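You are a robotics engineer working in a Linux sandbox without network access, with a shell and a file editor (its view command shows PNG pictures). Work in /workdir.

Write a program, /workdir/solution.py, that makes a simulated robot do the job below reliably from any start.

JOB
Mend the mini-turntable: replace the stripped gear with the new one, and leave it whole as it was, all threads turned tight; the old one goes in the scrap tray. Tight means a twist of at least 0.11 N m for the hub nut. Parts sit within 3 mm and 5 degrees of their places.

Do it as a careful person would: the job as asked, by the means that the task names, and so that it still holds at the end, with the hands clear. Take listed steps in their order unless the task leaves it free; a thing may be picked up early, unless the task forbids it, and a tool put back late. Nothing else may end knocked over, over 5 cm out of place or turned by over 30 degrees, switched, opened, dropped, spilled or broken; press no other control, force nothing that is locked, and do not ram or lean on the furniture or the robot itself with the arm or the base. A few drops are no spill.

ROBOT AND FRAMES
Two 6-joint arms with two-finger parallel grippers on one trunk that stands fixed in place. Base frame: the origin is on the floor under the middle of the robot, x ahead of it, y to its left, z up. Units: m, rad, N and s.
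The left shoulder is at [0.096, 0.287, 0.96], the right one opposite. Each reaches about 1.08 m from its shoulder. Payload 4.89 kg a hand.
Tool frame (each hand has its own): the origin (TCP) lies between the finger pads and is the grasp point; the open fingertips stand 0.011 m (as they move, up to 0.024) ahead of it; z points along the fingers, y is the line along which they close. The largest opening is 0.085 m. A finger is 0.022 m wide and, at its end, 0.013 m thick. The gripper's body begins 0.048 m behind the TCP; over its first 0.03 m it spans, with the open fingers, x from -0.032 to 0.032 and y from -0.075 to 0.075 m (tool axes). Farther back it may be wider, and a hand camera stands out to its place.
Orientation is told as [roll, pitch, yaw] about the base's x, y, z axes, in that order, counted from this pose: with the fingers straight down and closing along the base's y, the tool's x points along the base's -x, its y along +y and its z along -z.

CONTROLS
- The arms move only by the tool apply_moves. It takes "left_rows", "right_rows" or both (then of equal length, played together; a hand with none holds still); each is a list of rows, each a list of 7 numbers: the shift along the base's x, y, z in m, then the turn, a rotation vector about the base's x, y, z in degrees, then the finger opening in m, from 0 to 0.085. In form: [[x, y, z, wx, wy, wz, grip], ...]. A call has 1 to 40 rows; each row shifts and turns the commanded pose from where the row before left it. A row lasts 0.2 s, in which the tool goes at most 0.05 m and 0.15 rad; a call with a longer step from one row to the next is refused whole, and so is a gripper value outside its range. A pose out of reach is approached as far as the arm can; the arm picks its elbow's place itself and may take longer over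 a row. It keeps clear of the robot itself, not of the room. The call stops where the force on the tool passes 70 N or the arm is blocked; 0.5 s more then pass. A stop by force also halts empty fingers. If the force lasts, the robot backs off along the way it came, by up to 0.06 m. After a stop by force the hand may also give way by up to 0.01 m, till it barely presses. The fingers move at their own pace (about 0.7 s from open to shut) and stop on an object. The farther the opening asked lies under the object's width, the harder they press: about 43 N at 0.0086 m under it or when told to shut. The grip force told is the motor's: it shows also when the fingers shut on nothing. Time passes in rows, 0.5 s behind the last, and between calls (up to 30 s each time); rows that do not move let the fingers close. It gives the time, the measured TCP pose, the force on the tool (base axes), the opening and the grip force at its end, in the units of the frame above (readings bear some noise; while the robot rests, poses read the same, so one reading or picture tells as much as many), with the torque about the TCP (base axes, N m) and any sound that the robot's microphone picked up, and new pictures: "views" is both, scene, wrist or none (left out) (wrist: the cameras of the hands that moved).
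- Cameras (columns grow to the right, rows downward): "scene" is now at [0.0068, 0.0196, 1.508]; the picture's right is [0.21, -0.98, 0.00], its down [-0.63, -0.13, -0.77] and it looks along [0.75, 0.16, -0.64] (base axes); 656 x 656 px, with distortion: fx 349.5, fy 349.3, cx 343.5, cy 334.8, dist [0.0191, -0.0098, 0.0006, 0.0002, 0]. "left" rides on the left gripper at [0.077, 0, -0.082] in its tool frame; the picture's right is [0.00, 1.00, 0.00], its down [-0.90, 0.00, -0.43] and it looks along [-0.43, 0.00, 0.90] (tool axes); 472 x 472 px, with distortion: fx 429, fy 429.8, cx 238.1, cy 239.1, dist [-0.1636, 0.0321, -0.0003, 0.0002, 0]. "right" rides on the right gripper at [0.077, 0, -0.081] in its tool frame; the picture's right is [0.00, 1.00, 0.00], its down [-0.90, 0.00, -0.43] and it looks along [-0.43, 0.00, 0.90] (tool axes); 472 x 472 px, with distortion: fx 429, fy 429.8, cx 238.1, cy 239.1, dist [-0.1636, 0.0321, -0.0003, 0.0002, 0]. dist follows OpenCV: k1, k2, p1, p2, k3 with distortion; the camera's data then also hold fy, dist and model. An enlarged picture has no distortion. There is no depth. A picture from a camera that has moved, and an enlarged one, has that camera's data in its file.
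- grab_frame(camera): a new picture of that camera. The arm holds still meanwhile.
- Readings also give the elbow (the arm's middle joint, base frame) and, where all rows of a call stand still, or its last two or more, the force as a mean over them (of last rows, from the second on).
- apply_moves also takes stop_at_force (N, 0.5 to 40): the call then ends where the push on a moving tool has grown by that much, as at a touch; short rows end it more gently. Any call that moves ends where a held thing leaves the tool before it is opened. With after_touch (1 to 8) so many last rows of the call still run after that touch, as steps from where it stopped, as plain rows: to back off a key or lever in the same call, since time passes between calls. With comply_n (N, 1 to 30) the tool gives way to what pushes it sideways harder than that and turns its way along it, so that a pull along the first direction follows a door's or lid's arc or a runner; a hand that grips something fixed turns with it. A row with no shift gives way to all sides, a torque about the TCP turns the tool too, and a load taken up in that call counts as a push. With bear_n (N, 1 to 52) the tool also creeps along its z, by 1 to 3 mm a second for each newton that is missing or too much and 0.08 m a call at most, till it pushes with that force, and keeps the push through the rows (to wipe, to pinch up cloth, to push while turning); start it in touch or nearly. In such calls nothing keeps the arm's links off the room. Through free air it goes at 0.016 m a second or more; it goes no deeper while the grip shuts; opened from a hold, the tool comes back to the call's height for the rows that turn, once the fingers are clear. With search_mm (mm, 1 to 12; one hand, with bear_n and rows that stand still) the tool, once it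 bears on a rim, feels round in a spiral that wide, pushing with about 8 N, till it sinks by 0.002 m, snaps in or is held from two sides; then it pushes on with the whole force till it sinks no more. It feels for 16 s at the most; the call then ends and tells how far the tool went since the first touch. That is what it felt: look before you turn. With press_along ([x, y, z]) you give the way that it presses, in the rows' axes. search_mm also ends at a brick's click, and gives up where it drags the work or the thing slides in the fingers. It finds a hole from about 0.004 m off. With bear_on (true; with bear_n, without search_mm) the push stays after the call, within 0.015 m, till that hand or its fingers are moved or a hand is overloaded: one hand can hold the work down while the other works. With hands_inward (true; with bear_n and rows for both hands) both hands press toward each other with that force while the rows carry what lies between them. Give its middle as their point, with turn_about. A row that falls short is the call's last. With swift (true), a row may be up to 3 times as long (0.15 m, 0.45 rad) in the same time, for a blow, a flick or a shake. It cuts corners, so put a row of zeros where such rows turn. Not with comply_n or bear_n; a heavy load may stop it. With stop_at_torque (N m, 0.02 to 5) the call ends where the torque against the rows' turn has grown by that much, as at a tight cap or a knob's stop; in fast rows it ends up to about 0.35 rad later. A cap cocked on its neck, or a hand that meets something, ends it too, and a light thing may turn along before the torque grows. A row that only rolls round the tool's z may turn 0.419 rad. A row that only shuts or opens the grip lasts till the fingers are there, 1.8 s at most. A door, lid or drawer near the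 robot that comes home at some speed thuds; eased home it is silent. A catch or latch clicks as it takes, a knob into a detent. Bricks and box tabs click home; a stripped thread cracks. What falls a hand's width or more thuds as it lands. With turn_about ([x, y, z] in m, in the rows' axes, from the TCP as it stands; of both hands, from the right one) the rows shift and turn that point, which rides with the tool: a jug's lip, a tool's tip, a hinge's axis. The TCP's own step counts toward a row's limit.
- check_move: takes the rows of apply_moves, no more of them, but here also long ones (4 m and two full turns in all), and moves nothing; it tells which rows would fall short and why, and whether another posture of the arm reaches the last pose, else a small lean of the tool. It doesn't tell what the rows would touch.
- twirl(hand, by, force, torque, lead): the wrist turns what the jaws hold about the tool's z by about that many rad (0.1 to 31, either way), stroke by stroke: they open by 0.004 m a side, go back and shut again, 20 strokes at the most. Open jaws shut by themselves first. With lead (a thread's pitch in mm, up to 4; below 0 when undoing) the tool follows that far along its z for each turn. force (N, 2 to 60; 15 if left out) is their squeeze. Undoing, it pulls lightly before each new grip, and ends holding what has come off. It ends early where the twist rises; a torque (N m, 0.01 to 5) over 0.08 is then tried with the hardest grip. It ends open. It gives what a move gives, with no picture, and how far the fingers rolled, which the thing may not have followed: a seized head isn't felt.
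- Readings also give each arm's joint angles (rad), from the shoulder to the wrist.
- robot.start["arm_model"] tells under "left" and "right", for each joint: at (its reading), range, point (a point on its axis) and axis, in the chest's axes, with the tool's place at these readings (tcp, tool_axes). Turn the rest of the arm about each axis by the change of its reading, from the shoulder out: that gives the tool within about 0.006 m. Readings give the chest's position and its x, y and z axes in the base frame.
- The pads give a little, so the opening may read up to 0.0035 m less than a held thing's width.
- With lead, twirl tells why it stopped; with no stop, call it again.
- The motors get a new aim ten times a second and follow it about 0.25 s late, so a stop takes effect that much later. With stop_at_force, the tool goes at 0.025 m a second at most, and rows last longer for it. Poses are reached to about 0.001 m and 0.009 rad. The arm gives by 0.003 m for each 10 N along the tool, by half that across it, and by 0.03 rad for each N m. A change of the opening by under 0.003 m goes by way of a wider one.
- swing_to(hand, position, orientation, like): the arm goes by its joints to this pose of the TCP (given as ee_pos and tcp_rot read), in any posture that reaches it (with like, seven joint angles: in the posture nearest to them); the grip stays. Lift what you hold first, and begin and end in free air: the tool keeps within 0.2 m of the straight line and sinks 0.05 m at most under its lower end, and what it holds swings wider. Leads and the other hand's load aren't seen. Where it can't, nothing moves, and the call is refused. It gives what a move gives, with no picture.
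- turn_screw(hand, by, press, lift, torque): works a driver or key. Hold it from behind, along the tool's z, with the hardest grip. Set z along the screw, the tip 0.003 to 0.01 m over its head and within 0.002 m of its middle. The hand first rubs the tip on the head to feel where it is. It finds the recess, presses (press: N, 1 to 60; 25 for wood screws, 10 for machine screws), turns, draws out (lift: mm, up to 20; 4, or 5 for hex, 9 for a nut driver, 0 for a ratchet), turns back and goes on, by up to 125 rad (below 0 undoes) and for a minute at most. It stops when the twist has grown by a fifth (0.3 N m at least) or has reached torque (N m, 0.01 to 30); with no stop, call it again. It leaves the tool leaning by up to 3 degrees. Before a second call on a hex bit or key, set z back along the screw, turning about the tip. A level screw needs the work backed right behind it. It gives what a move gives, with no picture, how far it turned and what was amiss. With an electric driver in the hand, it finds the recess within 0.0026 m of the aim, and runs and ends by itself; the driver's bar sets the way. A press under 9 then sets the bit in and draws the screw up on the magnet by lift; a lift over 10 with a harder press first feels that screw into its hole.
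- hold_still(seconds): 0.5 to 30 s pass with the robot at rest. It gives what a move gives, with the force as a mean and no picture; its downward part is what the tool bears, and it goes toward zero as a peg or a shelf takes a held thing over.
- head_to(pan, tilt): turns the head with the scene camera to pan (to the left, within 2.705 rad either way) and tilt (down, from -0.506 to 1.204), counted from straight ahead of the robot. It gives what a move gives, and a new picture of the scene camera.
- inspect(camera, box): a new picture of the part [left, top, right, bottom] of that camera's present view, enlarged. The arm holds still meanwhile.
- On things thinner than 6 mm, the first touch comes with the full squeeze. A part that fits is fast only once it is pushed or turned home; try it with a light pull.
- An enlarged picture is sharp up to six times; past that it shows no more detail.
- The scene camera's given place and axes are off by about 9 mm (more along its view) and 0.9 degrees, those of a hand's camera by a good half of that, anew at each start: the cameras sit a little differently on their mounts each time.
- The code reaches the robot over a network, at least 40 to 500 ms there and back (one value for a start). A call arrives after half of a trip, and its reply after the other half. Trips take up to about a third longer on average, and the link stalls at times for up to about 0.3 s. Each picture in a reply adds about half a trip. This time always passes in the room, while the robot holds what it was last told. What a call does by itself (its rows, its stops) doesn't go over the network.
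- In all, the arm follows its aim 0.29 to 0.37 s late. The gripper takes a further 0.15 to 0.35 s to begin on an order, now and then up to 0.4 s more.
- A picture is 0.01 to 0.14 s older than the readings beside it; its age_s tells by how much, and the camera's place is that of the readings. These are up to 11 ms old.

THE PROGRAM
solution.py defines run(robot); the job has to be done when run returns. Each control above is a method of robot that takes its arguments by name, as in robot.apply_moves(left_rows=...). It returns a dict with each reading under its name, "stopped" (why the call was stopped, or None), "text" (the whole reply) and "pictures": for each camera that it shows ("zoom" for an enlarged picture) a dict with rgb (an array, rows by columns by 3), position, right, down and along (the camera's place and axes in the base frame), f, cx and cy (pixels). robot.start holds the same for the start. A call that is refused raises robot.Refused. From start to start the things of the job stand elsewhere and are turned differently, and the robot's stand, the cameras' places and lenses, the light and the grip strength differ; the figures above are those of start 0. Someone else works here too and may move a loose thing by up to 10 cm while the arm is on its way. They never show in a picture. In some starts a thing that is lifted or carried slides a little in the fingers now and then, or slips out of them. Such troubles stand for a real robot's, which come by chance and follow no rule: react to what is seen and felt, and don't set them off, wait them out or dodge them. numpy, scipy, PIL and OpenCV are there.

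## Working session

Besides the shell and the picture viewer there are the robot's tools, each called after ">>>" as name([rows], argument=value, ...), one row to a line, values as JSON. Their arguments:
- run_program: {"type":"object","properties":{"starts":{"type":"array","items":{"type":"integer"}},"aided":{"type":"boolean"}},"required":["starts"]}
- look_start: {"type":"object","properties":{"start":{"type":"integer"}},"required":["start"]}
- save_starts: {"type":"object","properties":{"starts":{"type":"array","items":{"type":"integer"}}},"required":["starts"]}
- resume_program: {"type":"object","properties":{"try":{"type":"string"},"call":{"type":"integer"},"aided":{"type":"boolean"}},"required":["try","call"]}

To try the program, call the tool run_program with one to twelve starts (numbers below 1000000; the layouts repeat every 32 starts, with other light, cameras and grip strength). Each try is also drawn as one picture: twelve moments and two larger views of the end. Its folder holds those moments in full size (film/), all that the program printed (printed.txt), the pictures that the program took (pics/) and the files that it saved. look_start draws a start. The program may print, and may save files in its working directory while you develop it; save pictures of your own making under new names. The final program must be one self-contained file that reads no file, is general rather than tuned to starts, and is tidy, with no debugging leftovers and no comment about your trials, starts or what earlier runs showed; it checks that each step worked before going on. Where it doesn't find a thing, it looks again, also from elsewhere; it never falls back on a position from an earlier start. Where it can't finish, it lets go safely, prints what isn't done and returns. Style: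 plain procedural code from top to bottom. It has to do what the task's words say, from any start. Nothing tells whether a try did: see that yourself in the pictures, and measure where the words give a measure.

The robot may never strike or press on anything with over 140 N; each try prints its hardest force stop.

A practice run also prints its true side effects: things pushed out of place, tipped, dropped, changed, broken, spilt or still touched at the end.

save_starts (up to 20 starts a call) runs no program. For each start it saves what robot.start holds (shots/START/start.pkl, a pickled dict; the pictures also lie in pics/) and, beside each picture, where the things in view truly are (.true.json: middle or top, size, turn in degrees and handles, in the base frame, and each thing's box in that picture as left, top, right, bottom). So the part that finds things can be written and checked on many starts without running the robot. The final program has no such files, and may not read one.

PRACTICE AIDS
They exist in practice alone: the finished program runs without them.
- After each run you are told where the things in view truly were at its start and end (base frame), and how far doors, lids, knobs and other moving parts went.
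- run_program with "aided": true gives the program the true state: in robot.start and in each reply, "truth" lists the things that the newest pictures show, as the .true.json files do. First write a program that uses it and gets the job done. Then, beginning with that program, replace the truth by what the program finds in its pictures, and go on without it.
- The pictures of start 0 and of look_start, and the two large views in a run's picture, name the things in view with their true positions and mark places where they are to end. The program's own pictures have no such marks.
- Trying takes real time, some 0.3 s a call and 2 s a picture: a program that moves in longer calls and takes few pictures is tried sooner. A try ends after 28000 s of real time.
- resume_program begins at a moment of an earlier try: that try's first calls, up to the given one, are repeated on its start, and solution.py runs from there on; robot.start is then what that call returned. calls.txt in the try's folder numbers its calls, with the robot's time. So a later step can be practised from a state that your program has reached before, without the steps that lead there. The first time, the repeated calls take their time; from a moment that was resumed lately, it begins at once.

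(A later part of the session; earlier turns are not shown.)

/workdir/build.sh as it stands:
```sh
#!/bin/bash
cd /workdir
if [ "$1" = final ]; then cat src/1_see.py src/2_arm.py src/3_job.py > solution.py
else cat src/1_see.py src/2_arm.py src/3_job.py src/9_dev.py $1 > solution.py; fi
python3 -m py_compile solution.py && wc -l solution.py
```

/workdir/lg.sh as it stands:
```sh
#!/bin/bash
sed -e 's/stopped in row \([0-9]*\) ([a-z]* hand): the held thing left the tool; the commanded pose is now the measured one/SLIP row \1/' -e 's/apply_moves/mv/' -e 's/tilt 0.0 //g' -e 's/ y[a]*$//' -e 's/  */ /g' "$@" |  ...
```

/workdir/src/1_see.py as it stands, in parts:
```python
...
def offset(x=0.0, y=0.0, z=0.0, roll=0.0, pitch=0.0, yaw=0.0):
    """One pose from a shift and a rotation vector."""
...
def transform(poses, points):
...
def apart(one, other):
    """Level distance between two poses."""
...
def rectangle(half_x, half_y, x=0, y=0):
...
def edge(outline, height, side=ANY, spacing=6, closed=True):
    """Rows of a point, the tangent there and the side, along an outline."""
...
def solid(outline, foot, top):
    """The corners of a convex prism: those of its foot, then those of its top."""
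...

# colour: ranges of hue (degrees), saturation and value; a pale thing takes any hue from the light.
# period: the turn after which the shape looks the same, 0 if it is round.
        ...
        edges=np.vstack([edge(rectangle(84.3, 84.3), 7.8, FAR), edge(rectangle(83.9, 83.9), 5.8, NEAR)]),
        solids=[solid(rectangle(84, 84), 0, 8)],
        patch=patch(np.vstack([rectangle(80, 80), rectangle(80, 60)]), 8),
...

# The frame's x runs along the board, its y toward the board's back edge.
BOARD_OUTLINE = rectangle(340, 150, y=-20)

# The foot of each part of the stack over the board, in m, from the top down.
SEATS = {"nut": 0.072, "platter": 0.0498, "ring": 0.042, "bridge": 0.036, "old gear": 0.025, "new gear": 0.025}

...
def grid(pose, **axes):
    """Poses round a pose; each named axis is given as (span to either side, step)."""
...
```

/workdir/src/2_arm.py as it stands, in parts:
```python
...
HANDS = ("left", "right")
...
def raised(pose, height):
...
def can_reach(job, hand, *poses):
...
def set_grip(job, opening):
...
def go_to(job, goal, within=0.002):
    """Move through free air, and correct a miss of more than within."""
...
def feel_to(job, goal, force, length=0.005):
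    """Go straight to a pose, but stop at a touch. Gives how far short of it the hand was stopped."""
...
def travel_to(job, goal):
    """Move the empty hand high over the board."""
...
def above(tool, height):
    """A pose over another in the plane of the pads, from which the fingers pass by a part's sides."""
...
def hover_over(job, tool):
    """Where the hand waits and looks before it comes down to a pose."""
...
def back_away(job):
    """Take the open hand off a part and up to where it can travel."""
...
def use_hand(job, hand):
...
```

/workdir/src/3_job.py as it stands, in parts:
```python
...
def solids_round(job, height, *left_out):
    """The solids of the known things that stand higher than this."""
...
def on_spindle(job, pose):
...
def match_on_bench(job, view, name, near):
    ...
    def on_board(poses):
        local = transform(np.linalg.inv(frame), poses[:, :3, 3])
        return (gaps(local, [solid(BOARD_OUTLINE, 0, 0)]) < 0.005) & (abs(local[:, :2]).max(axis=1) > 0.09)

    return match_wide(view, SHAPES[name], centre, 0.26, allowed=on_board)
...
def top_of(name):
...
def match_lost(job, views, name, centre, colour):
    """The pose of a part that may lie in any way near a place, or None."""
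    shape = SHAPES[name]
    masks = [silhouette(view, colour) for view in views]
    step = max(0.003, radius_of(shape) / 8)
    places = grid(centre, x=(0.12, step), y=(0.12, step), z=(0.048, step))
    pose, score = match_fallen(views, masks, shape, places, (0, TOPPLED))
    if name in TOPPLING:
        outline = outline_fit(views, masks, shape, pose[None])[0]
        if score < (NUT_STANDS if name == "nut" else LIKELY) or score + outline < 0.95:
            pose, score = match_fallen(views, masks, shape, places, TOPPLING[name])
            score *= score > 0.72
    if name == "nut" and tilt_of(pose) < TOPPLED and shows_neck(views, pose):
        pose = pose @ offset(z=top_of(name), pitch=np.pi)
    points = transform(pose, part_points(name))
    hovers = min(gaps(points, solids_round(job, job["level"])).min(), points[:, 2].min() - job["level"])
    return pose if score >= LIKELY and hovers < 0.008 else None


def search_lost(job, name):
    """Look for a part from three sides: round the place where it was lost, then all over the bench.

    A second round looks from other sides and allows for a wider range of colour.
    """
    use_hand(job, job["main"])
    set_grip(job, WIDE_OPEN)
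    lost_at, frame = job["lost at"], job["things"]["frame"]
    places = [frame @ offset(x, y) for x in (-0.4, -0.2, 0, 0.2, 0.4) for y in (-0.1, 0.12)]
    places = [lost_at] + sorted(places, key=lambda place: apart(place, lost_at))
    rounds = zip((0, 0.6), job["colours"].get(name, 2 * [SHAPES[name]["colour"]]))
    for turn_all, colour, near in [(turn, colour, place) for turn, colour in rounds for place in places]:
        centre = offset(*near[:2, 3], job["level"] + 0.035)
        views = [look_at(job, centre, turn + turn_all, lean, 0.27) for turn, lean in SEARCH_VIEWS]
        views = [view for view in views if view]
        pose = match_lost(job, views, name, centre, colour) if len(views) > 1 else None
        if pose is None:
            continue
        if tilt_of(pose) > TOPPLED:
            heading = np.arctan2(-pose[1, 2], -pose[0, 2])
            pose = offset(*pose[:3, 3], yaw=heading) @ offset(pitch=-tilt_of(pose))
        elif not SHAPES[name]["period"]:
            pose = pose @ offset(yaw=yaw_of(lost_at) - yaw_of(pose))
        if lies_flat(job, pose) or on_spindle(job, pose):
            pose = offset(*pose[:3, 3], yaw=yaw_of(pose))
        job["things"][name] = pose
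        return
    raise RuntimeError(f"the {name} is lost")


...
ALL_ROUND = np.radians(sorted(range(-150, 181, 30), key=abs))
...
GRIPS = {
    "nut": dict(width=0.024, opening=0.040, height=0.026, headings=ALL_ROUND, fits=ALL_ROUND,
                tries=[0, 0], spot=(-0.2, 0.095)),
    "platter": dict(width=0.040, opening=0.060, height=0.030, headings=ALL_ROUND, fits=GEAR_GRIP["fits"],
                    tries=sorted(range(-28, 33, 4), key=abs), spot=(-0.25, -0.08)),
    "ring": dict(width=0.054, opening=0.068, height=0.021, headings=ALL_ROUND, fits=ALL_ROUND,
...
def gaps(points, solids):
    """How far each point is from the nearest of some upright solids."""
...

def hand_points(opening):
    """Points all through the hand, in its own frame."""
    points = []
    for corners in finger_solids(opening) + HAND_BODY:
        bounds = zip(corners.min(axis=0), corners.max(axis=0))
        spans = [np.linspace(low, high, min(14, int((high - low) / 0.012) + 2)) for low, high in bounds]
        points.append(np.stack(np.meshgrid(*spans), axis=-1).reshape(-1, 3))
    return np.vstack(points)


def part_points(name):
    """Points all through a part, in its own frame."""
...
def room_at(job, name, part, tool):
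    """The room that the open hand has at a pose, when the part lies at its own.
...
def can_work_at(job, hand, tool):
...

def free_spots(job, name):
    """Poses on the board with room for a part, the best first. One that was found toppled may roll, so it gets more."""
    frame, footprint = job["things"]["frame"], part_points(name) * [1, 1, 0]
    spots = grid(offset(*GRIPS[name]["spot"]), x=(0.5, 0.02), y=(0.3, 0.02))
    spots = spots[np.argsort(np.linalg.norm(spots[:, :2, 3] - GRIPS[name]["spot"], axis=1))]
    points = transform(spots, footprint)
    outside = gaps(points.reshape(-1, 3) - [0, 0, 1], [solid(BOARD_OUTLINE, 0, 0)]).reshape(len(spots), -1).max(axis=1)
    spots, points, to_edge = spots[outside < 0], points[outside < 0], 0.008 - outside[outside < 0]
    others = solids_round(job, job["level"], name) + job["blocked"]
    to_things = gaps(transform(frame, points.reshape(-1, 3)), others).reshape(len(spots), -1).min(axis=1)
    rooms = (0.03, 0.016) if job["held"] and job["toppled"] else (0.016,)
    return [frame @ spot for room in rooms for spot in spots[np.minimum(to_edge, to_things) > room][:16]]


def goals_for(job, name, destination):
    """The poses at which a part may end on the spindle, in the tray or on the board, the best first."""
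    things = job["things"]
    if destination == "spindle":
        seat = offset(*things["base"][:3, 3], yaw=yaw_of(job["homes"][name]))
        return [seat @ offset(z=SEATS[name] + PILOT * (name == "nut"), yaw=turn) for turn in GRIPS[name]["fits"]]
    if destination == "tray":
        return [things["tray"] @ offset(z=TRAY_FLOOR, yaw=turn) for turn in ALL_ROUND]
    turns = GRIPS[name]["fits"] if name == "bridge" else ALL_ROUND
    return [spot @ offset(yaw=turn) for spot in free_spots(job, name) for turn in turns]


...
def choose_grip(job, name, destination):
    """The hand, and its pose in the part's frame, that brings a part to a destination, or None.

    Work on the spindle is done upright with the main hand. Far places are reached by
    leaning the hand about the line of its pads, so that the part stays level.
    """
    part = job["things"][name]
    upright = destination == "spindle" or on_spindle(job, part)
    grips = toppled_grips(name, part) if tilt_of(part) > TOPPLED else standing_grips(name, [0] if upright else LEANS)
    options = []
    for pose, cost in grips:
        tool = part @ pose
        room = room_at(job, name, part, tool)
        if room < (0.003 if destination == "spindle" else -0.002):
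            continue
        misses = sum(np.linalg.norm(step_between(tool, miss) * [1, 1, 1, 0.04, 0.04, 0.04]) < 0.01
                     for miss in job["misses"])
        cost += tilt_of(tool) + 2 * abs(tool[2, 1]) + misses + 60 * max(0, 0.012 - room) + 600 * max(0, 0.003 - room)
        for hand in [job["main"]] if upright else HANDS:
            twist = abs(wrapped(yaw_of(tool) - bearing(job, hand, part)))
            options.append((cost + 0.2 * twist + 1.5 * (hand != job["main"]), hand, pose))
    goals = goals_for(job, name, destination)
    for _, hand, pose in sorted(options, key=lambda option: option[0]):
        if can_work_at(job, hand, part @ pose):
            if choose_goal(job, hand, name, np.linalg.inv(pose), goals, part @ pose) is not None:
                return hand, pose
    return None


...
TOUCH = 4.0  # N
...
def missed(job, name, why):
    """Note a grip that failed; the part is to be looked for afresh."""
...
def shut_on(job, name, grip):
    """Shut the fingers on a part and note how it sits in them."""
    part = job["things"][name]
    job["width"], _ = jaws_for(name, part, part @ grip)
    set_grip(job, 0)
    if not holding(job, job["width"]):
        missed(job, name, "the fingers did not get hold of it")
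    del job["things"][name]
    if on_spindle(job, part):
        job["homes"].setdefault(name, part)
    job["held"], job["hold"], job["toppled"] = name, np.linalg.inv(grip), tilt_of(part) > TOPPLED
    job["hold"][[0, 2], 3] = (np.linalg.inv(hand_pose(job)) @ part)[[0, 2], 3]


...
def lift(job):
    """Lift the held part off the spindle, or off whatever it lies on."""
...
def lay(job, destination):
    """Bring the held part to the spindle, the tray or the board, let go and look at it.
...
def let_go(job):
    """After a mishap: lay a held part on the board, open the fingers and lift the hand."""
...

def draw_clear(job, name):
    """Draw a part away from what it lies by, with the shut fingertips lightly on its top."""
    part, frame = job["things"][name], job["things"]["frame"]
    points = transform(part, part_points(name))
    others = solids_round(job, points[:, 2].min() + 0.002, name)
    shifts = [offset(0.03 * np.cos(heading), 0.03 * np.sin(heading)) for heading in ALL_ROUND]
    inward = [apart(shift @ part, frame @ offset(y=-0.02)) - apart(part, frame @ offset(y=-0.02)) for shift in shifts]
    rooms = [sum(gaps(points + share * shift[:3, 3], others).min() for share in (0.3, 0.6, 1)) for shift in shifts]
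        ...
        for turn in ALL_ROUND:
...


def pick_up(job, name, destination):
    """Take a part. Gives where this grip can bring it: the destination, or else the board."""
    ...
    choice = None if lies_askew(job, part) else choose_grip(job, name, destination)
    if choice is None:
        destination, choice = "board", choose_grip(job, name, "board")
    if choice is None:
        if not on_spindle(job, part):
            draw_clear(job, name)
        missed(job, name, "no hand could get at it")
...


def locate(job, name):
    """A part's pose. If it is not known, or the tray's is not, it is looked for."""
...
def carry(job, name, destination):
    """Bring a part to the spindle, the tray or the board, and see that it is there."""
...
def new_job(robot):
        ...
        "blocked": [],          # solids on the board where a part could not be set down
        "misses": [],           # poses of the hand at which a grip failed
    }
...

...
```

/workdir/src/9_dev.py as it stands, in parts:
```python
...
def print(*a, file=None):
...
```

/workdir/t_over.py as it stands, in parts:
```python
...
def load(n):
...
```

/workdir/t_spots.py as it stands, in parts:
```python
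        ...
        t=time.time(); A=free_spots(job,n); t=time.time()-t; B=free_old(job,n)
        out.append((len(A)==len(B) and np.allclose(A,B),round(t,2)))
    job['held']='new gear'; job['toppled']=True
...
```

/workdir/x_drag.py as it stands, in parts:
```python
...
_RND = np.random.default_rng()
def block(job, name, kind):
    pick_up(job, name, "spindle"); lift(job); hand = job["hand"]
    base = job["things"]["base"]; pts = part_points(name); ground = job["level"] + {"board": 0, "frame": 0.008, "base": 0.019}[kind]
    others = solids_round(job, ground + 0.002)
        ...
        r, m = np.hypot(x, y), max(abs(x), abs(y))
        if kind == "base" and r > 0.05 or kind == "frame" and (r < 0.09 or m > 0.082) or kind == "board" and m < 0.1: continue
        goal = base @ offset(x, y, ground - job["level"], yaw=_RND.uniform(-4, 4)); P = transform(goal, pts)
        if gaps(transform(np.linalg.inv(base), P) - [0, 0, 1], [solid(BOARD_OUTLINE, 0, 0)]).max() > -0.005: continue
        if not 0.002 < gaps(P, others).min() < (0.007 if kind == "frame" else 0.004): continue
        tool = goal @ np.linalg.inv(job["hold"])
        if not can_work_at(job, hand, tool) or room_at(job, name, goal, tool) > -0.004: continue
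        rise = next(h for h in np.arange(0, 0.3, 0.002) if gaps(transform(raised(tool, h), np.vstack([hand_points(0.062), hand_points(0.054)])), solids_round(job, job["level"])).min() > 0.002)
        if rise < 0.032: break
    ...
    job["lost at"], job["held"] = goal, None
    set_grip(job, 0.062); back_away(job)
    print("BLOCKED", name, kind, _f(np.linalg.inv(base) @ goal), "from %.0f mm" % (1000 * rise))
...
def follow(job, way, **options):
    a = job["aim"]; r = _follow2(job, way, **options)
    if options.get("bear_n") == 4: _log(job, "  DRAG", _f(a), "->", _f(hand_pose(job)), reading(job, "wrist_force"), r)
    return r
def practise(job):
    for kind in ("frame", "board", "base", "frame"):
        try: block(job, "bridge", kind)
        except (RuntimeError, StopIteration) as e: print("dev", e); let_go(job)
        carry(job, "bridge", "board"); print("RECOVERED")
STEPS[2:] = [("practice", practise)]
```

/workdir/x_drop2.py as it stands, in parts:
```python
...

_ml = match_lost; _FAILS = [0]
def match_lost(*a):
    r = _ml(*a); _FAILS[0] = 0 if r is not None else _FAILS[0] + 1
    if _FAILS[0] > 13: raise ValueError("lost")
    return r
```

```bash
cd /workdir && python3 - <<'EOF'
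p='src/3_job.py'; s=open(p).read()
a=s.index('def draw_clear'); b=s.index('def pick_up')
s=s[:a]+'''def hooks(job, name):
    """Ways to draw a part clear, the best first: a hand, its pose with a fingertip's edge in the hole, and a shift."""
    part, frame = job["things"][name], job["things"]["frame"]
    points = transform(part, part_points(name))
    others = solids_round(job, points[:, 2].min() + 0.002, name)
    hole = (part @ offset(z=top_of(name)))[:3, 3]
    options = []
    for heading in ALL_ROUND:
        shift = offset(-0.03 * np.sin(heading), 0.03 * np.cos(heading))
        room = sum(gaps(points + share * shift[:3, 3], others).min() for share in (0.3, 0.6, 1))
        off_board = max(0, gaps(transform(np.linalg.inv(frame) @ shift, hole[None]) - [0, 0, 1], [BOARD])[0] + 0.01)
        for side, turn in ((1, 0), (-1, np.pi)):
            tool = offset(*hole, yaw=heading + turn) @ offset(roll=-0.45 * side) @ offset(y=-0.013 * side, z=0.024)
            if all(gaps(transform(pose, hand_points(0)), others).min() > 0.001 for pose in (tool, shift @ tool)):
                options += [(off_board - room + 0.02 * (hand != job["main"]), hand, tool, shift) for hand in HANDS]
    return [option[1:] for option in sorted(options, key=lambda option: option[0])]


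def draw_clear(job, name):
    """Draw the bridge or the ring away from what it lies by, with the shut fingers hooked in its hole."""
    for hand, tool, shift in hooks(job, name):
        if can_work_at(job, hand, tool) and can_reach(job, hand, shift @ tool):
            use_hand(job, hand)
            job["grip"] = 0
            travel_to(job, hover_over(job, tool))
            go_to(job, raised(tool, 0.01), 0.001)
            feel_to(job, raised(tool, -0.004), 2, 0.002)
            feel_to(job, shift @ job["aim"], TOUCH)
            job["misses"].clear()
            back_away(job)
            return


'''+s[b:]
s=s.replace('''    if choice is None:
        if not on_spindle(job, part):
            draw_clear(job, name)
        missed(job, name, "no hand could get at it")
''','''    if name in ("bridge", "ring") and not on_spindle(job, part) and (choice is None or len(job["misses"]) > 2):
        draw_clear(job, name)
        choice = None
    if choice is None:
        missed(job, name, "no hand could get at it")
''')
s=s.replace('''    del job["things"][name]
    if on_spindle(job, part):''','''    del job["things"][name]
    job["misses"].clear()
    if on_spindle(job, part):''')
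s=s.replace('"misses": [],           # poses of the hand at which a grip failed','"misses": [],           # poses of the hand at which the last grips failed')
s=s.replace('[solid(BOARD_OUTLINE, 0, 0)]','[BOARD]')
open(p,'w').write(s)
p='src/1_see.py'; s=open(p).read()
old='''# The frame's x runs along the board, its y toward the board's back edge.
BOARD_OUTLINE = rectangle(340, 150, y=-20)

'''
s=s.replace(old,'')
s=s.replace('''# colour: ranges of hue''','''# The frame's x runs along the board, its y toward the board's back edge.
BOARD_OUTLINE = rectangle(340, 150, y=-20)
BOARD = solid(BOARD_OUTLINE, -18, -1)

# colour: ranges of hue''')
s=s.replace("solids=[solid(rectangle(84, 84), 0, 8)],","solids=[solid(rectangle(84, 84), 0, 8), BOARD],")
open(p,'w').write(s)
EOF
grep -n "BOARD\b" src/*.py; grep -n "solids_round" src/3_job.py; python3 - <<'EOF'
import json,glob
for f in sorted(glob.glob('/workdir/shots/*/pics/000_scene.true.json'))[:40]:
    t=json.load(open(f)); t=t if isinstance(t,list) else t.get('things',t)
    for x in t:
        if 'board' in x['name']: print({k:x[k] for k in x if k!='box'}); raise SystemExit
EOF
```

```text
src/1_see.py:119:BOARD = solid(BOARD_OUTLINE, -18, -1)
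src/1_see.py:158:        solids=[solid(rectangle(84, 84), 0, 8), BOARD],
src/3_job.py:155:        return (gaps(local, [BOARD]) < 0.005) & (abs(local[:, :2]).max(axis=1) > 0.09)
src/3_job.py:397:    outside = gaps(points.reshape(-1, 3) - [0, 0, 1], [BOARD]).reshape(len(spots), -1).max(axis=1)
src/3_job.py:522:OVER_BOARD, OVER_THINGS, BESIDE_THINGS = 0.025, 0.015, 0.018  # the room kept round a carried part
src/3_job.py:571:    rise = job["level"] + OVER_BOARD - points[:, 2].min()
src/3_job.py:702:        off_board = max(0, gaps(transform(np.linalg.inv(frame) @ shift, hole[None]) - [0, 0, 1], [BOARD])[0] + 0.01)
33:def solids_round(job, height, *left_out):
42:    return covered(view, solids_round(job, pose[2, 3] + top_of(name) + 0.001, name))
210:    hovers = min(gaps(points, solids_round(job, job["level"])).min(), points[:, 2].min() - job["level"])
384:    return gaps(points, solids_round(job, ground + 0.002, name)).min()
399:    others = solids_round(job, job["level"], name) + job["blocked"]
572:    for corners in solids_round(job, job["level"]):
696:    others = solids_round(job, points[:, 2].min() + 0.002, name)
{'name': 'repair board', 'centre': [0.781, 0.251, 0.756], 'size': [0.68, 0.3, 0.033], 'yaw': -45.0, 'tilt': 0, 'foot_top_z': [0.74, 0.773]}
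```

```bash
cd /workdir && python3 - <<'EOF'
p='src/1_see.py'; s=open(p).read()
s=s.replace('''# The frame's x runs along the board, its y toward the board's back edge.
BOARD_OUTLINE = rectangle(340, 150, y=-20)
BOARD = solid(BOARD_OUTLINE, -18, -1)
''','''# The frame's x runs along the board, its y toward the board's back edge.
# The board's solid ends under its top, so that it is only in the way of a part that lies on the bench.
BOARD_OUTLINE = rectangle(340, 150, y=-20)
BOARD = solid(BOARD_OUTLINE, -25, -8)
''')
open(p,'w').write(s)
p='src/3_job.py'; s=open(p).read()
s=s.replace('''        local = transform(np.linalg.inv(frame), poses[:, :3, 3])
        return (gaps(local, [BOARD]) < 0.005) & (abs(local[:, :2]).max(axis=1) > 0.09)
''','''        local = transform(np.linalg.inv(frame), poses[:, :3, 3])
        return (off_board(job, poses[:, :3, 3]) < 0.005) & (abs(local[:, :2]).max(axis=1) > 0.09)
''')
s=s.replace('''def hand_points(opening):''','''def off_board(job, points):
    """How far each point lies outside the board's edge, seen from above."""
    return gaps(points - [0, 0, 1], [transform(job["things"]["frame"], BOARD)])


def hand_points(opening):''')
a=s.index('def free_spots'); b=s.index('def goals_for')
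s=s[:a]+'''def free_spots(job, name):
    """Poses on the board with room for a part, the best first. One that was found toppled may roll, so it gets more."""
    best = job["things"]["frame"] @ offset(*GRIPS[name]["spot"])
    spots = np.array(sorted(grid(best, x=(0.5, 0.02), y=(0.3, 0.02)), key=lambda spot: round(apart(spot, best), 6)))
    points = transform(spots, part_points(name) * [1, 1, 0])
    inside = -off_board(job, points.reshape(-1, 3)).reshape(len(spots), -1).max(axis=1)
    spots, points, inside = spots[inside > 0], points[inside > 0], inside[inside > 0]
    others = solids_round(job, job["level"], name) + job["blocked"]
    rooms = np.minimum(inside + 0.008, gaps(points.reshape(-1, 3), others).reshape(len(spots), -1).min(axis=1))
    wanted = (0.03, 0.016) if job["held"] and job["toppled"] else (0.016,)
    return [spot for room in wanted for spot in spots[rooms > room][:16]]


'''+s[b:]
s=s.replace('''    part, frame = job["things"][name], job["things"]["frame"]
    points = transform(part, part_points(name))
    others = solids_round(job, points[:, 2].min() + 0.002, name)
    hole''','''    part = job["things"][name]
    points = transform(part, part_points(name))
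    others = solids_round(job, points[:, 2].min() + 0.002, name)
    hole''')
s=s.replace('''        off_board = max(0, gaps(transform(np.linalg.inv(frame) @ shift, hole[None]) - [0, 0, 1], [BOARD])[0] + 0.01)
''','''        room -= max(0, off_board(job, transform(shift, hole[None]))[0] + 0.01)
''').replace('(off_board - room + 0.02 * (hand != job["main"]), hand, tool, shift)','(0.02 * (hand != job["main"]) - room, hand, tool, shift)')
s=s.replace('z=(0.048, step))','z=(0.054, step))').replace('job["level"] + 0.035)','job["level"] + 0.03)')
open(p,'w').write(s)
p='x_drag.py'; s=open(p).read()
s=s.replace('"base": 0.019}','"base": 0.019, "bench": -0.025}').replace('''or kind == "board" and m < 0.1: continue''','''or kind == "board" and m < 0.1 or kind == "bench" and (y < 0.13 or x > 0): continue''')
s=s.replace('''        if gaps(transform(np.linalg.inv(base), P) - [0, 0, 1], [solid(BOARD_OUTLINE, 0, 0)]).max() > -0.005: continue''','''        if kind != "bench" and off_board(job, P).max() > -0.005: continue''')
s=s.replace('''room_at(job, name, goal, tool) > -0.004: continue''','''name == "bridge" and room_at(job, name, goal, tool) > -0.004: continue''')
s=s.replace('''hand_points(0.062), hand_points(0.054)])), solids_round(job, job["level"])).min() > 0.002)''','''hand_points(job["width"] + 0.008), hand_points(job["width"])])), solids_round(job, job["level"]) + [raised_board(job)] * (kind == "bench")).min() > 0.002)''')
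s=s.replace('set_grip(job, 0.062)','set_grip(job, job["width"] + 0.008)')
s=s.replace('def block(','def raised_board(job): return transform(job["things"]["frame"], BOARD) + [0, 0, 0.008]\ndef block(')
s=s.replace('''    pick_up(job, name, "spindle"); lift(job)''','''    pick_up(job, name, "board"); lift(job)''')
s=s.replace('''if options.get("bear_n") == 4:''','''if job["grip"] == 0 and not job["held"] and "stop_at_force" in options:''')
s=s.replace('''    for kind in ("frame", "board", "base", "frame"):
        try: block(job, "bridge", kind)
        except (RuntimeError, StopIteration) as e: print("dev", e); let_go(job)
        carry(job, "bridge", "board"); print("RECOVERED")''','''    for name, kind in (("bridge", "board"), ("bridge", "frame"), ("bridge", "bench"), ("nut", "bench"), ("bridge", "board")):
        try: block(job, name, kind)
        except (RuntimeError, StopIteration) as e: print("dev", e); let_go(job)
        for _ in range(6):
            locate(job, name)
            try: lay(job, pick_up(job, name, "board")); print("RECOVERED"); break
            except RuntimeError as e: print("  ", e); let_go(job)''')
s+='''
_ml = match_lost; _FAILS = [0]
def match_lost(*a):
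    r = _ml(*a); _FAILS[0] = 0 if r is not None else _FAILS[0] + 1
    if _FAILS[0] > 4: raise ValueError("lost")
    return r
'''
open(p,'w').write(s)
EOF
sed -i 's/out.append((len(A)==len(B) and np.allclose(A,B),round(t,2)))/out.append((len(A)==len(B), bool(np.allclose(A[0],B[0])), round(t,2)))/' t_spots.py; python3 t_spots.py | head -7; ./build.sh final; python3 lint.py; ./build.sh x_drag.py
```

```text
9_start17/state_023_undo.pkl [(True, True, 0.61), (True, True, 0.49), (True, True, 0.35), (True, True, 0.3), (True, True, 0.58), (True, True, 0.55)] 32 [-0.14 -0.11]
rt17/state_035_nut_board.pkl [(True, True, 0.59), (True, True, 0.42), (True, True, 0.3), (True, True, 0.26), (True, True, 0.41), (True, True, 0.58)] 32 [-0.14 -0.11]
/state_042_platter_board.pkl [(True, True, 0.42), (True, True, 0.46), (True, True, 0.47), (True, True, 0.3), (True, True, 0.56), (True, True, 0.47)] 32 [-0.14 -0.11]
t17/state_055_ring_board.pkl [(True, True, 0.43), (True, True, 0.79), (True, True, 0.43), (True, True, 0.27), (True, True, 0.59), (True, True, 0.59)] 32 [ 0.14 -0.11]
7/state_069_bridge_board.pkl [(True, True, 0.52), (True, True, 0.49), (True, True, 0.57), (True, True, 0.32), (True, True, 0.58), (True, True, 0.6)] 32 [ 0.14 -0.11]
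/state_082_old_gear_tray.pkl [(True, True, 0.46), (True, True, 0.62), (True, True, 0.48), (True, True, 0.44), (True, True, 0.57), (True, True, 0.59)] 32 [ 0.14 -0.11]
tate_119_fallen_new_gear.pkl [(True, True, 0.5), (True, True, 0.49), (True, True, 0.59), (True, True, 0.28), (True, True, 0.51), (True, True, 0.63)] 32 [ 0.14 -0.11]
1705 solution.py
1813 solution.py
```

>>> run_program(starts=[26,5,15,3], aided=true)

```text
start 26: the program ran to its end; ended at 675 s after 193 calls; force stops 0; side effects: none; picture: runs/043_start26/film.png
truly, at the start (base frame, m): gear middle [0.733, 0.047, 0.781], turned 48.0 degrees; mini-turntable platter middle [0.796, 0.194, 0.826], turned -45.0 degrees; hub nut middle [0.796, 0.194, 0.844], turned -45.0 degrees; scrap tray top [0.906, 0.087, 0.769], turned 125.0 degrees; yellow painting t-shirt middle [0.664, 0.689, 0.784]; mini-turntable base middle [0.796, 0.194, 0.807], turned -45.0 degrees
truly, at the end (base frame, m): gear middle [0.733, 0.046, 0.781], turned 48.0 degrees; gear bridge middle [0.719, 0.35, 0.768], turned -2.0 degrees; slip ring middle [0.637, 0.416, 0.769], turned -46.0 degrees; mini-turntable platter middle [0.563, 0.315, 0.776], turned -45.0 degrees; hub nut middle [0.722, 0.403, 0.772], turned -12.0 degrees; stripped gear middle [0.794, 0.193, 0.806], turned -45.0 degrees; scrap tray top [0.906, 0.087, 0.769], turned 125.0 degrees; mini-turntable base middle [0.795, 0.194, 0.807], turned -45.0 degrees; repair board middle [0.781, 0.18, 0.756], turned -45.0 degrees; scrap tray middle [0.906, 0.087, 0.776], turned 125.0 degrees; turntable leaflet middle [1.043, 0.4, 0.873], turned -41.0 degrees
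BLOCKED bridge board (-169.1 67.9 0.0) yaw 42.5 tilt 0.0 from 16 mm
   drawing from (-169.2 68.0 -0.4) yaw -137.3 tilt 0.0
   no hand could get at it
   drawing from (-166.4 65.2 -0.3) yaw -137.3 tilt 0.0
   no hand could get at it
   drawing from (-166.4 63.1 -0.8) yaw -137.3 tilt 0.0
   no hand could get at it
   drawing from (-166.2 62.6 -0.1) yaw 42.9 tilt 0.0
   no hand could get at it
   drawing from (-165.7 57.0 -0.1) yaw -137.2 tilt 0.0
   no hand could get at it
   drawing from (-164.1 55.7 0.4) yaw -136.6 tilt 0.0
   no hand could get at it
Traceback (most recent call last):
  File "solution.py", line 1765, in run
    try: _run(robot)
         ~~~~^^^^^^^
  File "solution.py", line 1694, in run
    step(job)
    ~~~~^^^^^
  File "solution.py", line 1801, in practise
    try: block(job, name, kind)
         ~~~~~^^^^^^^^^^^^^^^^^
  File "solution.py", line 1773, in block
    pick_up(job, name, "board"); lift(job); hand = job["hand"]
    ~~~~~~~^^^^^^^^^^^^^^^^^^^^
  File "solution.py", line 1456, in pick_up
    part = job["things"][name]
           ~~~~~~~~~~~~~^^^^^^
KeyError: 'bridge'

real 961 s, cpu 117 s, calls 193

start 5: the program ran to its end; ended at 1422 s after 475 calls; force stops 0; side effects: none; picture: runs/043_start5/film.png
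truly, at the start (base frame, m): gear middle [0.427, -0.433, 0.781], turned -14.0 degrees; mini-turntable platter middle [0.55, -0.425, 0.826], turned -90.0 degrees; hub nut middle [0.55, -0.425, 0.844], turned -90.0 degrees; scrap tray top [0.518, -0.622, 0.769], turned -79.0 degrees; scrap tray middle [0.518, -0.622, 0.776], turned -79.0 degrees; mini-turntable base middle [0.55, -0.425, 0.807], turned -90.0 degrees; repair board middle [0.53, -0.425, 0.756], turned -90.0 degrees; yellow painting t-shirt middle [0.807, 0.018, 0.784]
truly, at the end (base frame, m): gear middle [0.427, -0.433, 0.781], turned -14.0 degrees; gear bridge middle [0.576, -0.262, 0.768], turned -90.0 degrees; slip ring middle [0.592, -0.157, 0.769], turned -90.0 degrees; mini-turntable platter middle [0.468, -0.175, 0.776], turned -90.0 degrees; hub nut middle [0.692, -0.348, 0.747], turned -11.0 degrees; stripped gear middle [0.548, -0.425, 0.806], turned -91.0 degrees; scrap tray top [0.518, -0.622, 0.769], turned -79.0 degrees; mini-turntable base middle [0.55, -0.425, 0.807], turned -90.0 degrees; repair board middle [0.53, -0.425, 0.756], turned -90.0 degrees; scrap tray middle [0.518, -0.622, 0.776], turned -79.0 degrees; top tool cabinet drawer middle [0.719, 0.6, 0.872], slid to 0.0 (shut 0.0, open 0.375)
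truly, parts that move: top tool cabinet drawer slides from 0 (shut) to 375 (open) mm: 0 at the start, 0 to 0 on the way, 0 at the end
bridge: the fingers did not get hold of it; trying again
BLOCKED bridge board (-173.1 63.8 0.0) yaw -117.8 tilt 0.0 from 14 mm
   the fingers met something on their way down
   the fingers met something on their way down
   the fingers met something on their way down
   drawing from (-172.5 64.7 0.0) yaw 62.1 tilt 0.0
   no hand could get at it
RECOVERED
BLOCKED bridge frame (-68.2 -77.4 8.0) yaw 159.4 tilt 0.0 from 12 mm
   drawing from (-68.1 -79.0 7.9) yaw -25.9 tilt 0.4
   no hand could get at it
RECOVERED
BLOCKED bridge bench (-84.9 171.6 -25.0) yaw -26.0 tilt 0.0 from 26 mm
   drawing from (-86.7 169.2 -25.4) yaw -20.4 tilt 1.0
   no hand could get at it
   drawing from (-86.9 169.5 -25.1) yaw -21.0 tilt 1.2
   no hand could get at it
   drawing from (-87.1 171.0 -26.0) yaw -20.9 tilt 0.5
   no hand could get at it
RECOVERED
BLOCKED nut bench (-76.0 145.2 -25.0) yaw -168.4 tilt 0.0 from 26 mm
   the fingers met something on their way down
   the fingers met something on their way down
   the fingers met something on their way down
   the fingers met something on their way down
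   the fingers met something on their way down
   the fingers met something on their way down
   drawing from (-165.3 25.1 0.0) yaw 179.5 tilt 0.0
dev no hand could get at it
RECOVERED
Done: the new gear is in, the hub nut is tight and the stripped gear lies in the scrap tray.
real 1985 s, cpu 373 s, calls 475

start 15: the program ran to its end; ended at 1098 s after 343 calls; force stops 0; side effects: none; picture: runs/043_start15/film.png
truly, at the start (base frame, m): gear middle [0.88, -0.007, 0.781], turned 28.0 degrees; mini-turntable platter middle [0.796, 0.124, 0.826], turned -45.0 degrees; hub nut middle [0.796, 0.124, 0.844], turned -45.0 degrees; scrap tray top [0.99, -0.071, 0.769], turned -45.0 degrees; mini-turntable base middle [0.796, 0.124, 0.807], turned -45.0 degrees; repair board middle [0.781, 0.109, 0.756], turned -45.0 degrees; yellow painting t-shirt middle [0.664, 0.618, 0.784]; turntable leaflet middle [1.004, 0.359, 0.873], turned -63.0 degrees
truly, at the end (base frame, m): gear middle [0.88, -0.007, 0.781], turned 28.0 degrees; gear bridge middle [0.698, 0.257, 0.768], turned 135.0 degrees; slip ring middle [0.638, 0.346, 0.769], turned -45.0 degrees; mini-turntable platter middle [0.564, 0.244, 0.776], turned -45.0 degrees; hub nut middle [0.863, 0.259, 0.747], turned 87.0 degrees; stripped gear middle [0.794, 0.123, 0.806], turned -45.0 degrees; scrap tray top [0.99, -0.071, 0.769], turned -45.0 degrees
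BLOCKED bridge board (-178.4 48.2 0.0) yaw -163.6 tilt 0.0 from 16 mm
   drawing from (-178.2 48.0 -0.5) yaw -164.0 tilt 0.0
   no hand could get at it
   drawing from (-176.5 47.3 -0.5) yaw 15.9 tilt 0.0
   no hand could get at it
RECOVERED
BLOCKED bridge frame (-77.8 72.4 8.0) yaw 26.3 tilt 0.0 from 12 mm
RECOVERED
BLOCKED bridge bench (-124.7 170.6 -25.0) yaw 156.8 tilt 0.0 from 22 mm
   drawing from (-123.8 171.4 -26.0) yaw 158.8 tilt 0.6
   no hand could get at it
   the fingers met something on their way down
RECOVERED
BLOCKED nut bench (-52.3 145.3 -25.0) yaw 173.5 tilt 0.0 from 26 mm
   the fingers met something on their way down
   the fingers met something on their way down
   the fingers met something on their way down
   the fingers met something on their way down
   the fingers met something on their way down
   the fingers met something on their way down
   drawing from (-161.8 24.1 0.0) yaw -0.0 tilt 0.0
dev no hand could get at it
RECOVERED
Done: the new gear is in, the hub nut is tight and the stripped gear lies in the scrap tray.
real 1635 s, cpu 270 s, calls 343

start 3: the program ran to its end; ended at 1348 s after 430 calls; force stops 0; side effects: none; picture: runs/043_start3/film.png
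truly, at the start (base frame, m): gear middle [0.767, 0.047, 0.781], turned 158.0 degrees; mini-turntable platter middle [0.831, 0.159, 0.826], turned -45.0 degrees; hub nut middle [0.831, 0.159, 0.844], turned -45.0 degrees; scrap tray top [0.907, -0.09, 0.769], turned -52.0 degrees; yellow painting t-shirt middle [0.7, 0.653, 0.784]
truly, at the end (base frame, m): gear middle [0.767, 0.047, 0.781], turned 158.0 degrees; gear bridge middle [0.754, 0.312, 0.768], turned -16.0 degrees; slip ring middle [0.671, 0.381, 0.769], turned -47.0 degrees; mini-turntable platter middle [0.598, 0.28, 0.776], turned -45.0 degrees; hub nut middle [0.756, 0.367, 0.772], turned 97.0 degrees; stripped gear middle [0.83, 0.158, 0.806], turned -45.0 degrees; scrap tray top [0.907, -0.09, 0.769], turned -52.0 degrees
BLOCKED bridge board (-181.9 54.7 0.0) yaw 14.7 tilt 0.0 from 16 mm
   drawing from (-181.5 54.8 -1.0) yaw 14.4 tilt 0.0
   no hand could get at it
   drawing from (-179.9 53.1 -0.5) yaw -165.7 tilt 0.0
   no hand could get at it
RECOVERED
BLOCKED bridge frame (-73.3 -64.6 8.0) yaw 126.8 tilt 0.0 from 12 mm
   drawing from (-74.3 -65.4 7.4) yaw -51.4 tilt 0.3
   no hand could get at it
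RECOVERED
BLOCKED bridge bench (-170.5 171.1 -25.0) yaw 156.9 tilt 0.0 from 26 mm
   drawing from (-189.1 158.0 -26.0) yaw 1.1 tilt 0.5
   no hand could get at it
   the fingers met something on their way down
   drawing from (-189.4 159.3 -23.8) yaw -0.7 tilt 15.3
   no hand could get at it
   drawing from (-191.7 166.7 -26.3) yaw 1.2 tilt 0.9
   no hand could get at it
RECOVERED
BLOCKED nut bench (-24.0 144.6 -25.0) yaw 167.3 tilt 0.0 from 24 mm
   the fingers met something on their way down
RECOVERED
BLOCKED bridge board (-166.4 65.3 0.0) yaw -149.7 tilt 0.0 from 14 mm
   drawing from (-165.6 65.1 -0.8) yaw -150.0 tilt 0.0
   no hand could get at it
   drawing from (-163.8 59.1 -1.3) yaw 29.0 tilt 0.0
   no hand could get at it
   drawing from (-163.6 59.1 -1.3) yaw -150.9 tilt 0.0
   no hand could get at it
   drawing from (-163.9 57.0 -1.1) yaw -150.9 tilt 0.0
   no hand could get at it
   drawing from (-163.5 54.9 -0.6) yaw -150.9 tilt 0.0
   no hand could get at it
   drawing from (-163.5 54.7 -0.7) yaw -151.0 tilt 0.0
   no hand could get at it
Done: the new gear is in, the hub nut is tight and the stripped gear lies in the scrap tray.
real 1865 s, cpu 322 s, calls 430
```

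```bash
cd /workdir; for s in 26 5 15; do echo == $s; sed -n '/BLOCKED/,$p' runs/043_start$s/log.txt | grep -v "any way\|FALLEN\|CARRY\|no hand\|missed\|drawing\|release\|confirm" | head -$((s==5?62:14)) | ./lg.sh; done
```

```text
== 26
BLOCKED bridge board (-169.1 67.9 0.0) yaw 42.5 from 16 mm
[107 399s] found bridge (723.8 361.9 764.8) yaw 177.6 TRUE [0.724, 0.362] foot 0.765 yaw -2.0 tilt 0
[111 423s] DRAG (723.9 363.1 808.3) yaw 0.0 tilt 25.8 -> (723.7 363.9 793.5) yaw -0.1 tilt 25.9 [-0.1, -0.5, 0.6] None
[112 425s] mv (723.9 351.1 793.8) yaw -0.1 tilt 25.9 w 0.0 TOUCH [1.1, 0.0, 0.3] aim (723.8 363.5 793.8)
[112 425s] DRAG (723.8 363.5 793.8) yaw -0.0 tilt 25.8 -> (723.9 351.1 793.8) yaw -0.1 tilt 25.9 [1.1, 0.0, 0.3] stopped in row 5 (left hand): the force on the tool chang
[122 442s] found bridge (723.8 358.0 764.8) yaw 177.7 TRUE [0.724, 0.358] foot 0.765 yaw -2.0 tilt 0
[126 471s] mv (724.1 358.9 795.0) yaw 150.1 tilt 26.1 w 0.0 TOUCH [-0.3, -0.2, 0.0] aim (724.2 359.0 807.8)
[126 471s] DRAG (724.2 359.0 807.8) yaw 150.0 tilt 25.8 -> (724.1 358.9 795.0) yaw 150.1 tilt 26.1 [-0.3, -0.2, 0.0] stopped in row 8 (left hand): the force on the tool c
[127 473s] mv (719.0 350.8 795.5) yaw 150.1 tilt 26.1 w 0.0 TOUCH [0.1, -0.1, -0.8] aim (724.1 358.9 795.0)
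[127 473s] DRAG (724.1 358.9 795.0) yaw 150.1 tilt 26.1 -> (719.0 350.8 795.5) yaw 150.1 tilt 26.1 [0.1, -0.1, -0.8] stopped in row 5 (left hand): the force on the tool c
[137 494s] found bridge (722.3 356.5 764.4) yaw 177.6 TRUE [0.722, 0.356] foot 0.765 yaw -2.0 tilt 0
[141 522s] mv (724.0 357.9 795.7) yaw 149.9 tilt 26.0 w 0.1 TOUCH [-0.1, 0.2, 0.4] aim (723.1 357.3 808.0)
[141 522s] DRAG (723.1 357.3 808.0) yaw 150.0 tilt 25.8 -> (724.0 357.9 795.7) yaw 149.9 tilt 26.0 [-0.1, 0.2, 0.4] stopped in row 9 (left hand): the force on the tool ch
[142 525s] DRAG (724.0 357.9 795.7) yaw 149.9 tilt 26.0 -> (710.1 331.9 796.8) yaw 149.9 tilt 26.0 [-0.1, 0.7, -0.4] None
== 5
BLOCKED bridge board (-173.1 63.8 0.0) yaw -117.8 from 14 mm
[132 476s] found bridge (614.3 -252.9 764.7) yaw -27.9 TRUE [0.614, -0.253] foot 0.765 yaw 152.0 tilt 0
[138 502s] mv (608.3 -248.2 792.2) yaw 152.2 tilt 34.5 w 68.1 TOUCH [0.3, 0.3, 0.3] aim (608.7 -250.3 817.1) 
 the fingers met something on their way down
[149 523s] found bridge (614.5 -252.8 764.6) yaw 152.0 TRUE [0.614, -0.253] foot 0.765 yaw 152.0 tilt 0
[154 550s] mv (607.4 -249.0 792.2) yaw 152.0 tilt 34.3 w 67.9 TOUCH [0.2, 0.8, 0.6] aim (607.5 -250.0 817.6) 
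 the fingers met something on their way down
[165 570s] found bridge (614.3 -253.0 764.9) yaw 152.0 TRUE [0.614, -0.253] foot 0.765 yaw 152.0 tilt 0
[170 596s] mv (606.7 -249.7 792.0) yaw 152.1 tilt 34.3 w 67.8 TOUCH [-0.2, 0.6, 0.7] aim (608.2 -249.7 817.9) 
 the fingers met something on their way down
[180 615s] found bridge (614.1 -252.7 765.4) yaw -28.0 TRUE [0.614, -0.253] foot 0.765 yaw 152.0 tilt 0
[185 644s] DRAG (614.3 -251.3 808.7) yaw 150.0 tilt 25.8 -> (615.5 -251.7 794.6) yaw 150.3 tilt 25.6 [-0.5, 0.8, -0.2] None
[186 646s] DRAG (615.1 -251.7 794.6) yaw 150.0 tilt 25.8 -> (600.7 -278.1 796.1) yaw 150.3 tilt 25.6 [-0.3, 0.3, 1.5] None
[197 667s] found bridge (606.9 -265.1 765.2) yaw 150.2 TRUE [0.607, -0.265] foot 0.765 yaw 150.0 tilt 0
[201 693s] mv (602.0 -262.0 787.9) yaw 150.2 tilt 34.2 w 68.0 TOUCH [-0.7, -0.6, -0.5] aim (601.4 -261.4 818.2) 
[202 695s] shut right (602.1 -262.0 788.1) yaw 150.1 tilt 34.2 w 54.0 29.8
[205 704s] mv (576.2 -256.3 788.5) yaw 90.2 tilt 34.4 w 54.0 TOUCH [0.8, -0.1, 0.6] aim (574.7 -255.7 812.9) 
RECOVERED
[215 719s] shut right (576.2 -263.0 786.2) yaw 90.1 tilt 0.1 w 53.9 29.4
BLOCKED bridge frame (-68.2 -77.4 8.0) yaw 159.4 from 12 mm
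[228 745s] found bridge (470.4 -357.0 773.2) yaw -116.0 tilt 0.4 TRUE [0.47, -0.357] foot 0.773 yaw 64.0 tilt 0
[232 769s] mv (472.0 -357.9 802.8) yaw 30.0 tilt 25.8 w 0.2 TOUCH [0.6, 0.0, 0.7] aim (470.9 -357.9 816.7) 
[232 769s] DRAG (470.9 -357.9 816.7) yaw 30.0 tilt 25.8 -> (472.0 -357.9 802.8) yaw 30.0 tilt 25.8 [0.6, 0.0, 0.7] stopped in row 9 (right hand): the force on the tool ch
[233 771s] DRAG (472.0 -357.9 802.8) yaw 30.0 tilt 25.8 -> (457.0 -332.2 803.1) yaw 30.0 tilt 25.8 [-0.1, -0.2, -0.2] None
[244 789s] found bridge (469.2 -350.1 771.9) yaw 64.9 tilt 14.8 TRUE [0.468, -0.35] foot 0.765 yaw 65.0 tilt 14
[248 813s] mv (465.0 -347.7 792.2) yaw 64.7 tilt 14.8 w 68.2 TOUCH [0.4, 0.3, 0.9] aim (457.5 -344.3 820.7) 
[249 815s] shut right (464.9 -347.5 794.1) yaw 64.9 tilt 14.6 w 54.2 29.9
[252 824s] mv (575.6 -261.0 788.0) yaw 89.8 tilt 0.1 w 54.2 TOUCH [0.2, 0.3, 0.5] aim (574.5 -262.1 812.5) 
RECOVERED
[263 840s] shut right (575.9 -263.1 786.5) yaw 89.8 tilt 0.1 w 53.9 29.4
BLOCKED bridge bench (-84.9 171.6 -25.0) yaw -26.0 from 26 mm
[276 871s] found bridge (718.6 -338.6 740.0) yaw -110.4 tilt 1.0 TRUE [0.718, -0.339] foot 0.74 yaw -110.0 tilt 0
[279 892s] mv (716.6 -338.8 770.5) yaw -90.0 tilt 25.8 w 0.2 TOUCH [-0.3, 0.3, 0.8] aim (717.3 -338.8 782.9) 
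[279 892s] DRAG (717.3 -338.8 782.9) yaw -90.0 tilt 25.8 -> (716.6 -338.8 770.5) yaw -90.0 tilt 25.8 [-0.3, 0.3, 0.8] stopped in row 8 (right hand): the force on the tool
[280 894s] mv (740.5 -338.7 770.8) yaw -90.0 tilt 25.8 w 0.2 TOUCH [0.1, 0.2, -0.7] aim (716.6 -338.8 770.5) 
[280 894s] DRAG (716.6 -338.8 770.5) yaw -90.0 tilt 25.8 -> (740.5 -338.7 770.8) yaw -90.0 tilt 25.8 [0.1, 0.2, -0.7] stopped in row 8 (right hand): the force on the tool
[292 915s] found bridge (718.9 -338.4 740.3) yaw -111.0 tilt 1.2 TRUE [0.719, -0.338] foot 0.74 yaw -111.0 tilt 0
[298 940s] mv (717.4 -339.6 770.8) yaw -89.9 tilt 25.9 w 0.0 TOUCH [0.6, -0.2, 0.4] aim (718.1 -338.2 783.2) 
[298 940s] DRAG (718.1 -338.2 783.2) yaw -90.0 tilt 25.8 -> (717.4 -339.6 770.8) yaw -89.9 tilt 25.9 [0.6, -0.2, 0.4] stopped in row 8 (right hand): the force on the tool
[299 942s] mv (728.2 -340.7 770.6) yaw -89.9 tilt 25.9 w 0.0 TOUCH [-0.7, 0.3, -0.1] aim (717.4 -339.6 770.8) 
[299 942s] DRAG (717.4 -339.6 770.8) yaw -89.9 tilt 25.9 -> (728.2 -340.7 770.6) yaw -89.9 tilt 25.9 [-0.7, 0.3, -0.1] stopped in row 5 (right hand): the force on the too
[309 960s] found bridge (720.3 -338.2 739.3) yaw -111.0 tilt 0.5 TRUE [0.72, -0.338] foot 0.74 yaw -111.0 tilt 0
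[313 983s] mv (721.3 -338.5 768.2) yaw -89.8 tilt 25.8 w 0.1 TOUCH [0.6, -0.5, 0.8] aim (719.1 -338.3 782.7) 
[313 983s] DRAG (719.1 -338.3 782.7) yaw -90.0 tilt 25.8 -> (721.3 -338.5 768.2) yaw -89.8 tilt 25.8 [0.6, -0.5, 0.8] stopped in row 9 (right hand): the force on the tool
[314 985s] mv (742.0 -337.7 768.3) yaw -89.8 tilt 25.9 w 0.1 TOUCH [0.0, -0.7, -0.3] aim (721.3 -338.5 768.2) 
[314 985s] DRAG (721.3 -338.5 768.2) yaw -89.8 tilt 25.8 -> (742.0 -337.7 768.3) yaw -89.8 tilt 25.9 [0.0, -0.7, -0.3] stopped in row 7 (right hand): the force on the too
[326 1006s] found bridge (738.8 -336.7 739.7) yaw 70.9 tilt 1.0 TRUE [0.739, -0.337] foot 0.74 yaw -109.0 tilt 0
[330 1031s] shut right (741.9 -337.4 760.8) yaw 70.9 tilt 0.8 w 54.0 29.7
[333 1041s] mv (574.9 -259.5 786.0) yaw 89.8 tilt 0.2 w 54.0 TOUCH [0.3, 0.0, -0.1] aim (575.1 -261.6 811.8) 
RECOVERED
[344 1058s] shut right (646.2 -223.9 791.1) yaw 30.1 tilt 0.2 w 24.2 30.0
BLOCKED nut bench (-76.0 145.2 -25.0) yaw -168.4 from 26 mm
[358 1084s] found nut (692.8 -348.2 740.1) yaw 101.6 tilt 0.5 TRUE [0.692, -0.348] foot 0.74 yaw -11.0 tilt 0
[362 1111s] mv (700.1 -346.9 782.3) yaw 11.4 tilt 33.8 w 40.7 TOUCH [1.3, 0.8, -0.2] aim (699.1 -347.1 797.9) 
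 the fingers met something on their way down
[373 1130s] found nut (692.7 -348.2 739.8) yaw 101.6 tilt 1.0 TRUE [0.692, -0.348] foot 0.74 yaw -11.0 tilt 0
[377 1156s] mv (700.8 -348.5 781.5) yaw 11.7 tilt 33.4 w 39.7 TOUCH [0.2, 0.1, 0.3] aim (698.8 -346.5 797.9) 
 the fingers met something on their way down
[390 1177s] found nut (691.7 -348.2 740.3) yaw 101.6 tilt 2.7 TRUE [0.692, -0.348] foot 0.74 yaw -11.0 tilt 0
[393 1202s] mv (700.0 -348.3 781.6) yaw 11.7 tilt 36.9 w 40.0 TOUCH [-0.1, -0.7, 2.0] aim (699.6 -347.2 797.5) 
 the fingers met something on their way down
[403 1220s] found nut (692.5 -347.8 739.7) yaw 101.6 tilt 1.0 TRUE [0.692, -0.348] foot 0.74 yaw -11.0 tilt 0
== 15
BLOCKED bridge board (-178.4 48.2 0.0) yaw -163.6 from 16 mm
[96 386s] found bridge (703.7 284.0 765.0) yaw 150.8 TRUE [0.704, 0.284] foot 0.765 yaw 151.0 tilt 0
[99 409s] DRAG (703.3 284.8 808.0) yaw -0.0 tilt 25.8 -> (704.0 284.9 794.4) yaw 0.1 tilt 25.6 [0.6, 0.4, -0.7] None
[100 410s] mv (703.8 276.9 794.7) yaw 0.1 tilt 25.6 w 0.1 TOUCH [-0.2, -0.6, -1.0] aim (703.9 285.1 794.3)
[100 410s] DRAG (703.9 285.1 794.3) yaw -0.0 tilt 25.8 -> (703.8 276.9 794.7) yaw 0.1 tilt 25.6 [-0.2, -0.6, -1.0] stopped in row 4 (left hand): the force on the tool cha
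[110 427s] found bridge (704.5 282.4 765.0) yaw -29.2 TRUE [0.704, 0.282] foot 0.765 yaw 151.0 tilt 0
[113 448s] DRAG (704.6 284.1 808.2) yaw -0.0 tilt 25.8 -> (704.9 283.3 794.2) yaw 0.2 tilt 26.0 [0.8, -0.4, -0.2] None
[114 450s] mv (704.4 275.1 794.7) yaw 0.2 tilt 26.0 w 0.2 TOUCH [-1.6, -0.4, 1.1] aim (704.7 283.5 794.2)
[114 450s] DRAG (704.7 283.5 794.2) yaw -0.0 tilt 25.8 -> (704.4 275.1 794.7) yaw 0.2 tilt 26.0 [-1.6, -0.4, 1.1] stopped in row 4 (left hand): the force on the tool chan
[124 467s] found bridge (705.2 281.4 765.0) yaw -29.2 TRUE [0.705, 0.281] foot 0.765 yaw 151.0 tilt 0
[128 488s] mv (710.8 277.2 790.7) yaw -28.3 tilt 34.3 w 68.5 TOUCH [-0.1, 0.0, 0.6] aim (711.2 278.1 818.1)
[130 491s] shut left (711.2 277.1 791.1) yaw -28.3 tilt 34.3 w 54.1 33.3
[133 499s] mv (703.1 252.1 791.1) yaw -45.3 tilt 34.3 w 54.1 TOUCH [0.2, -0.1, 1.2] aim (703.2 252.0 816.6)
RECOVERED
```

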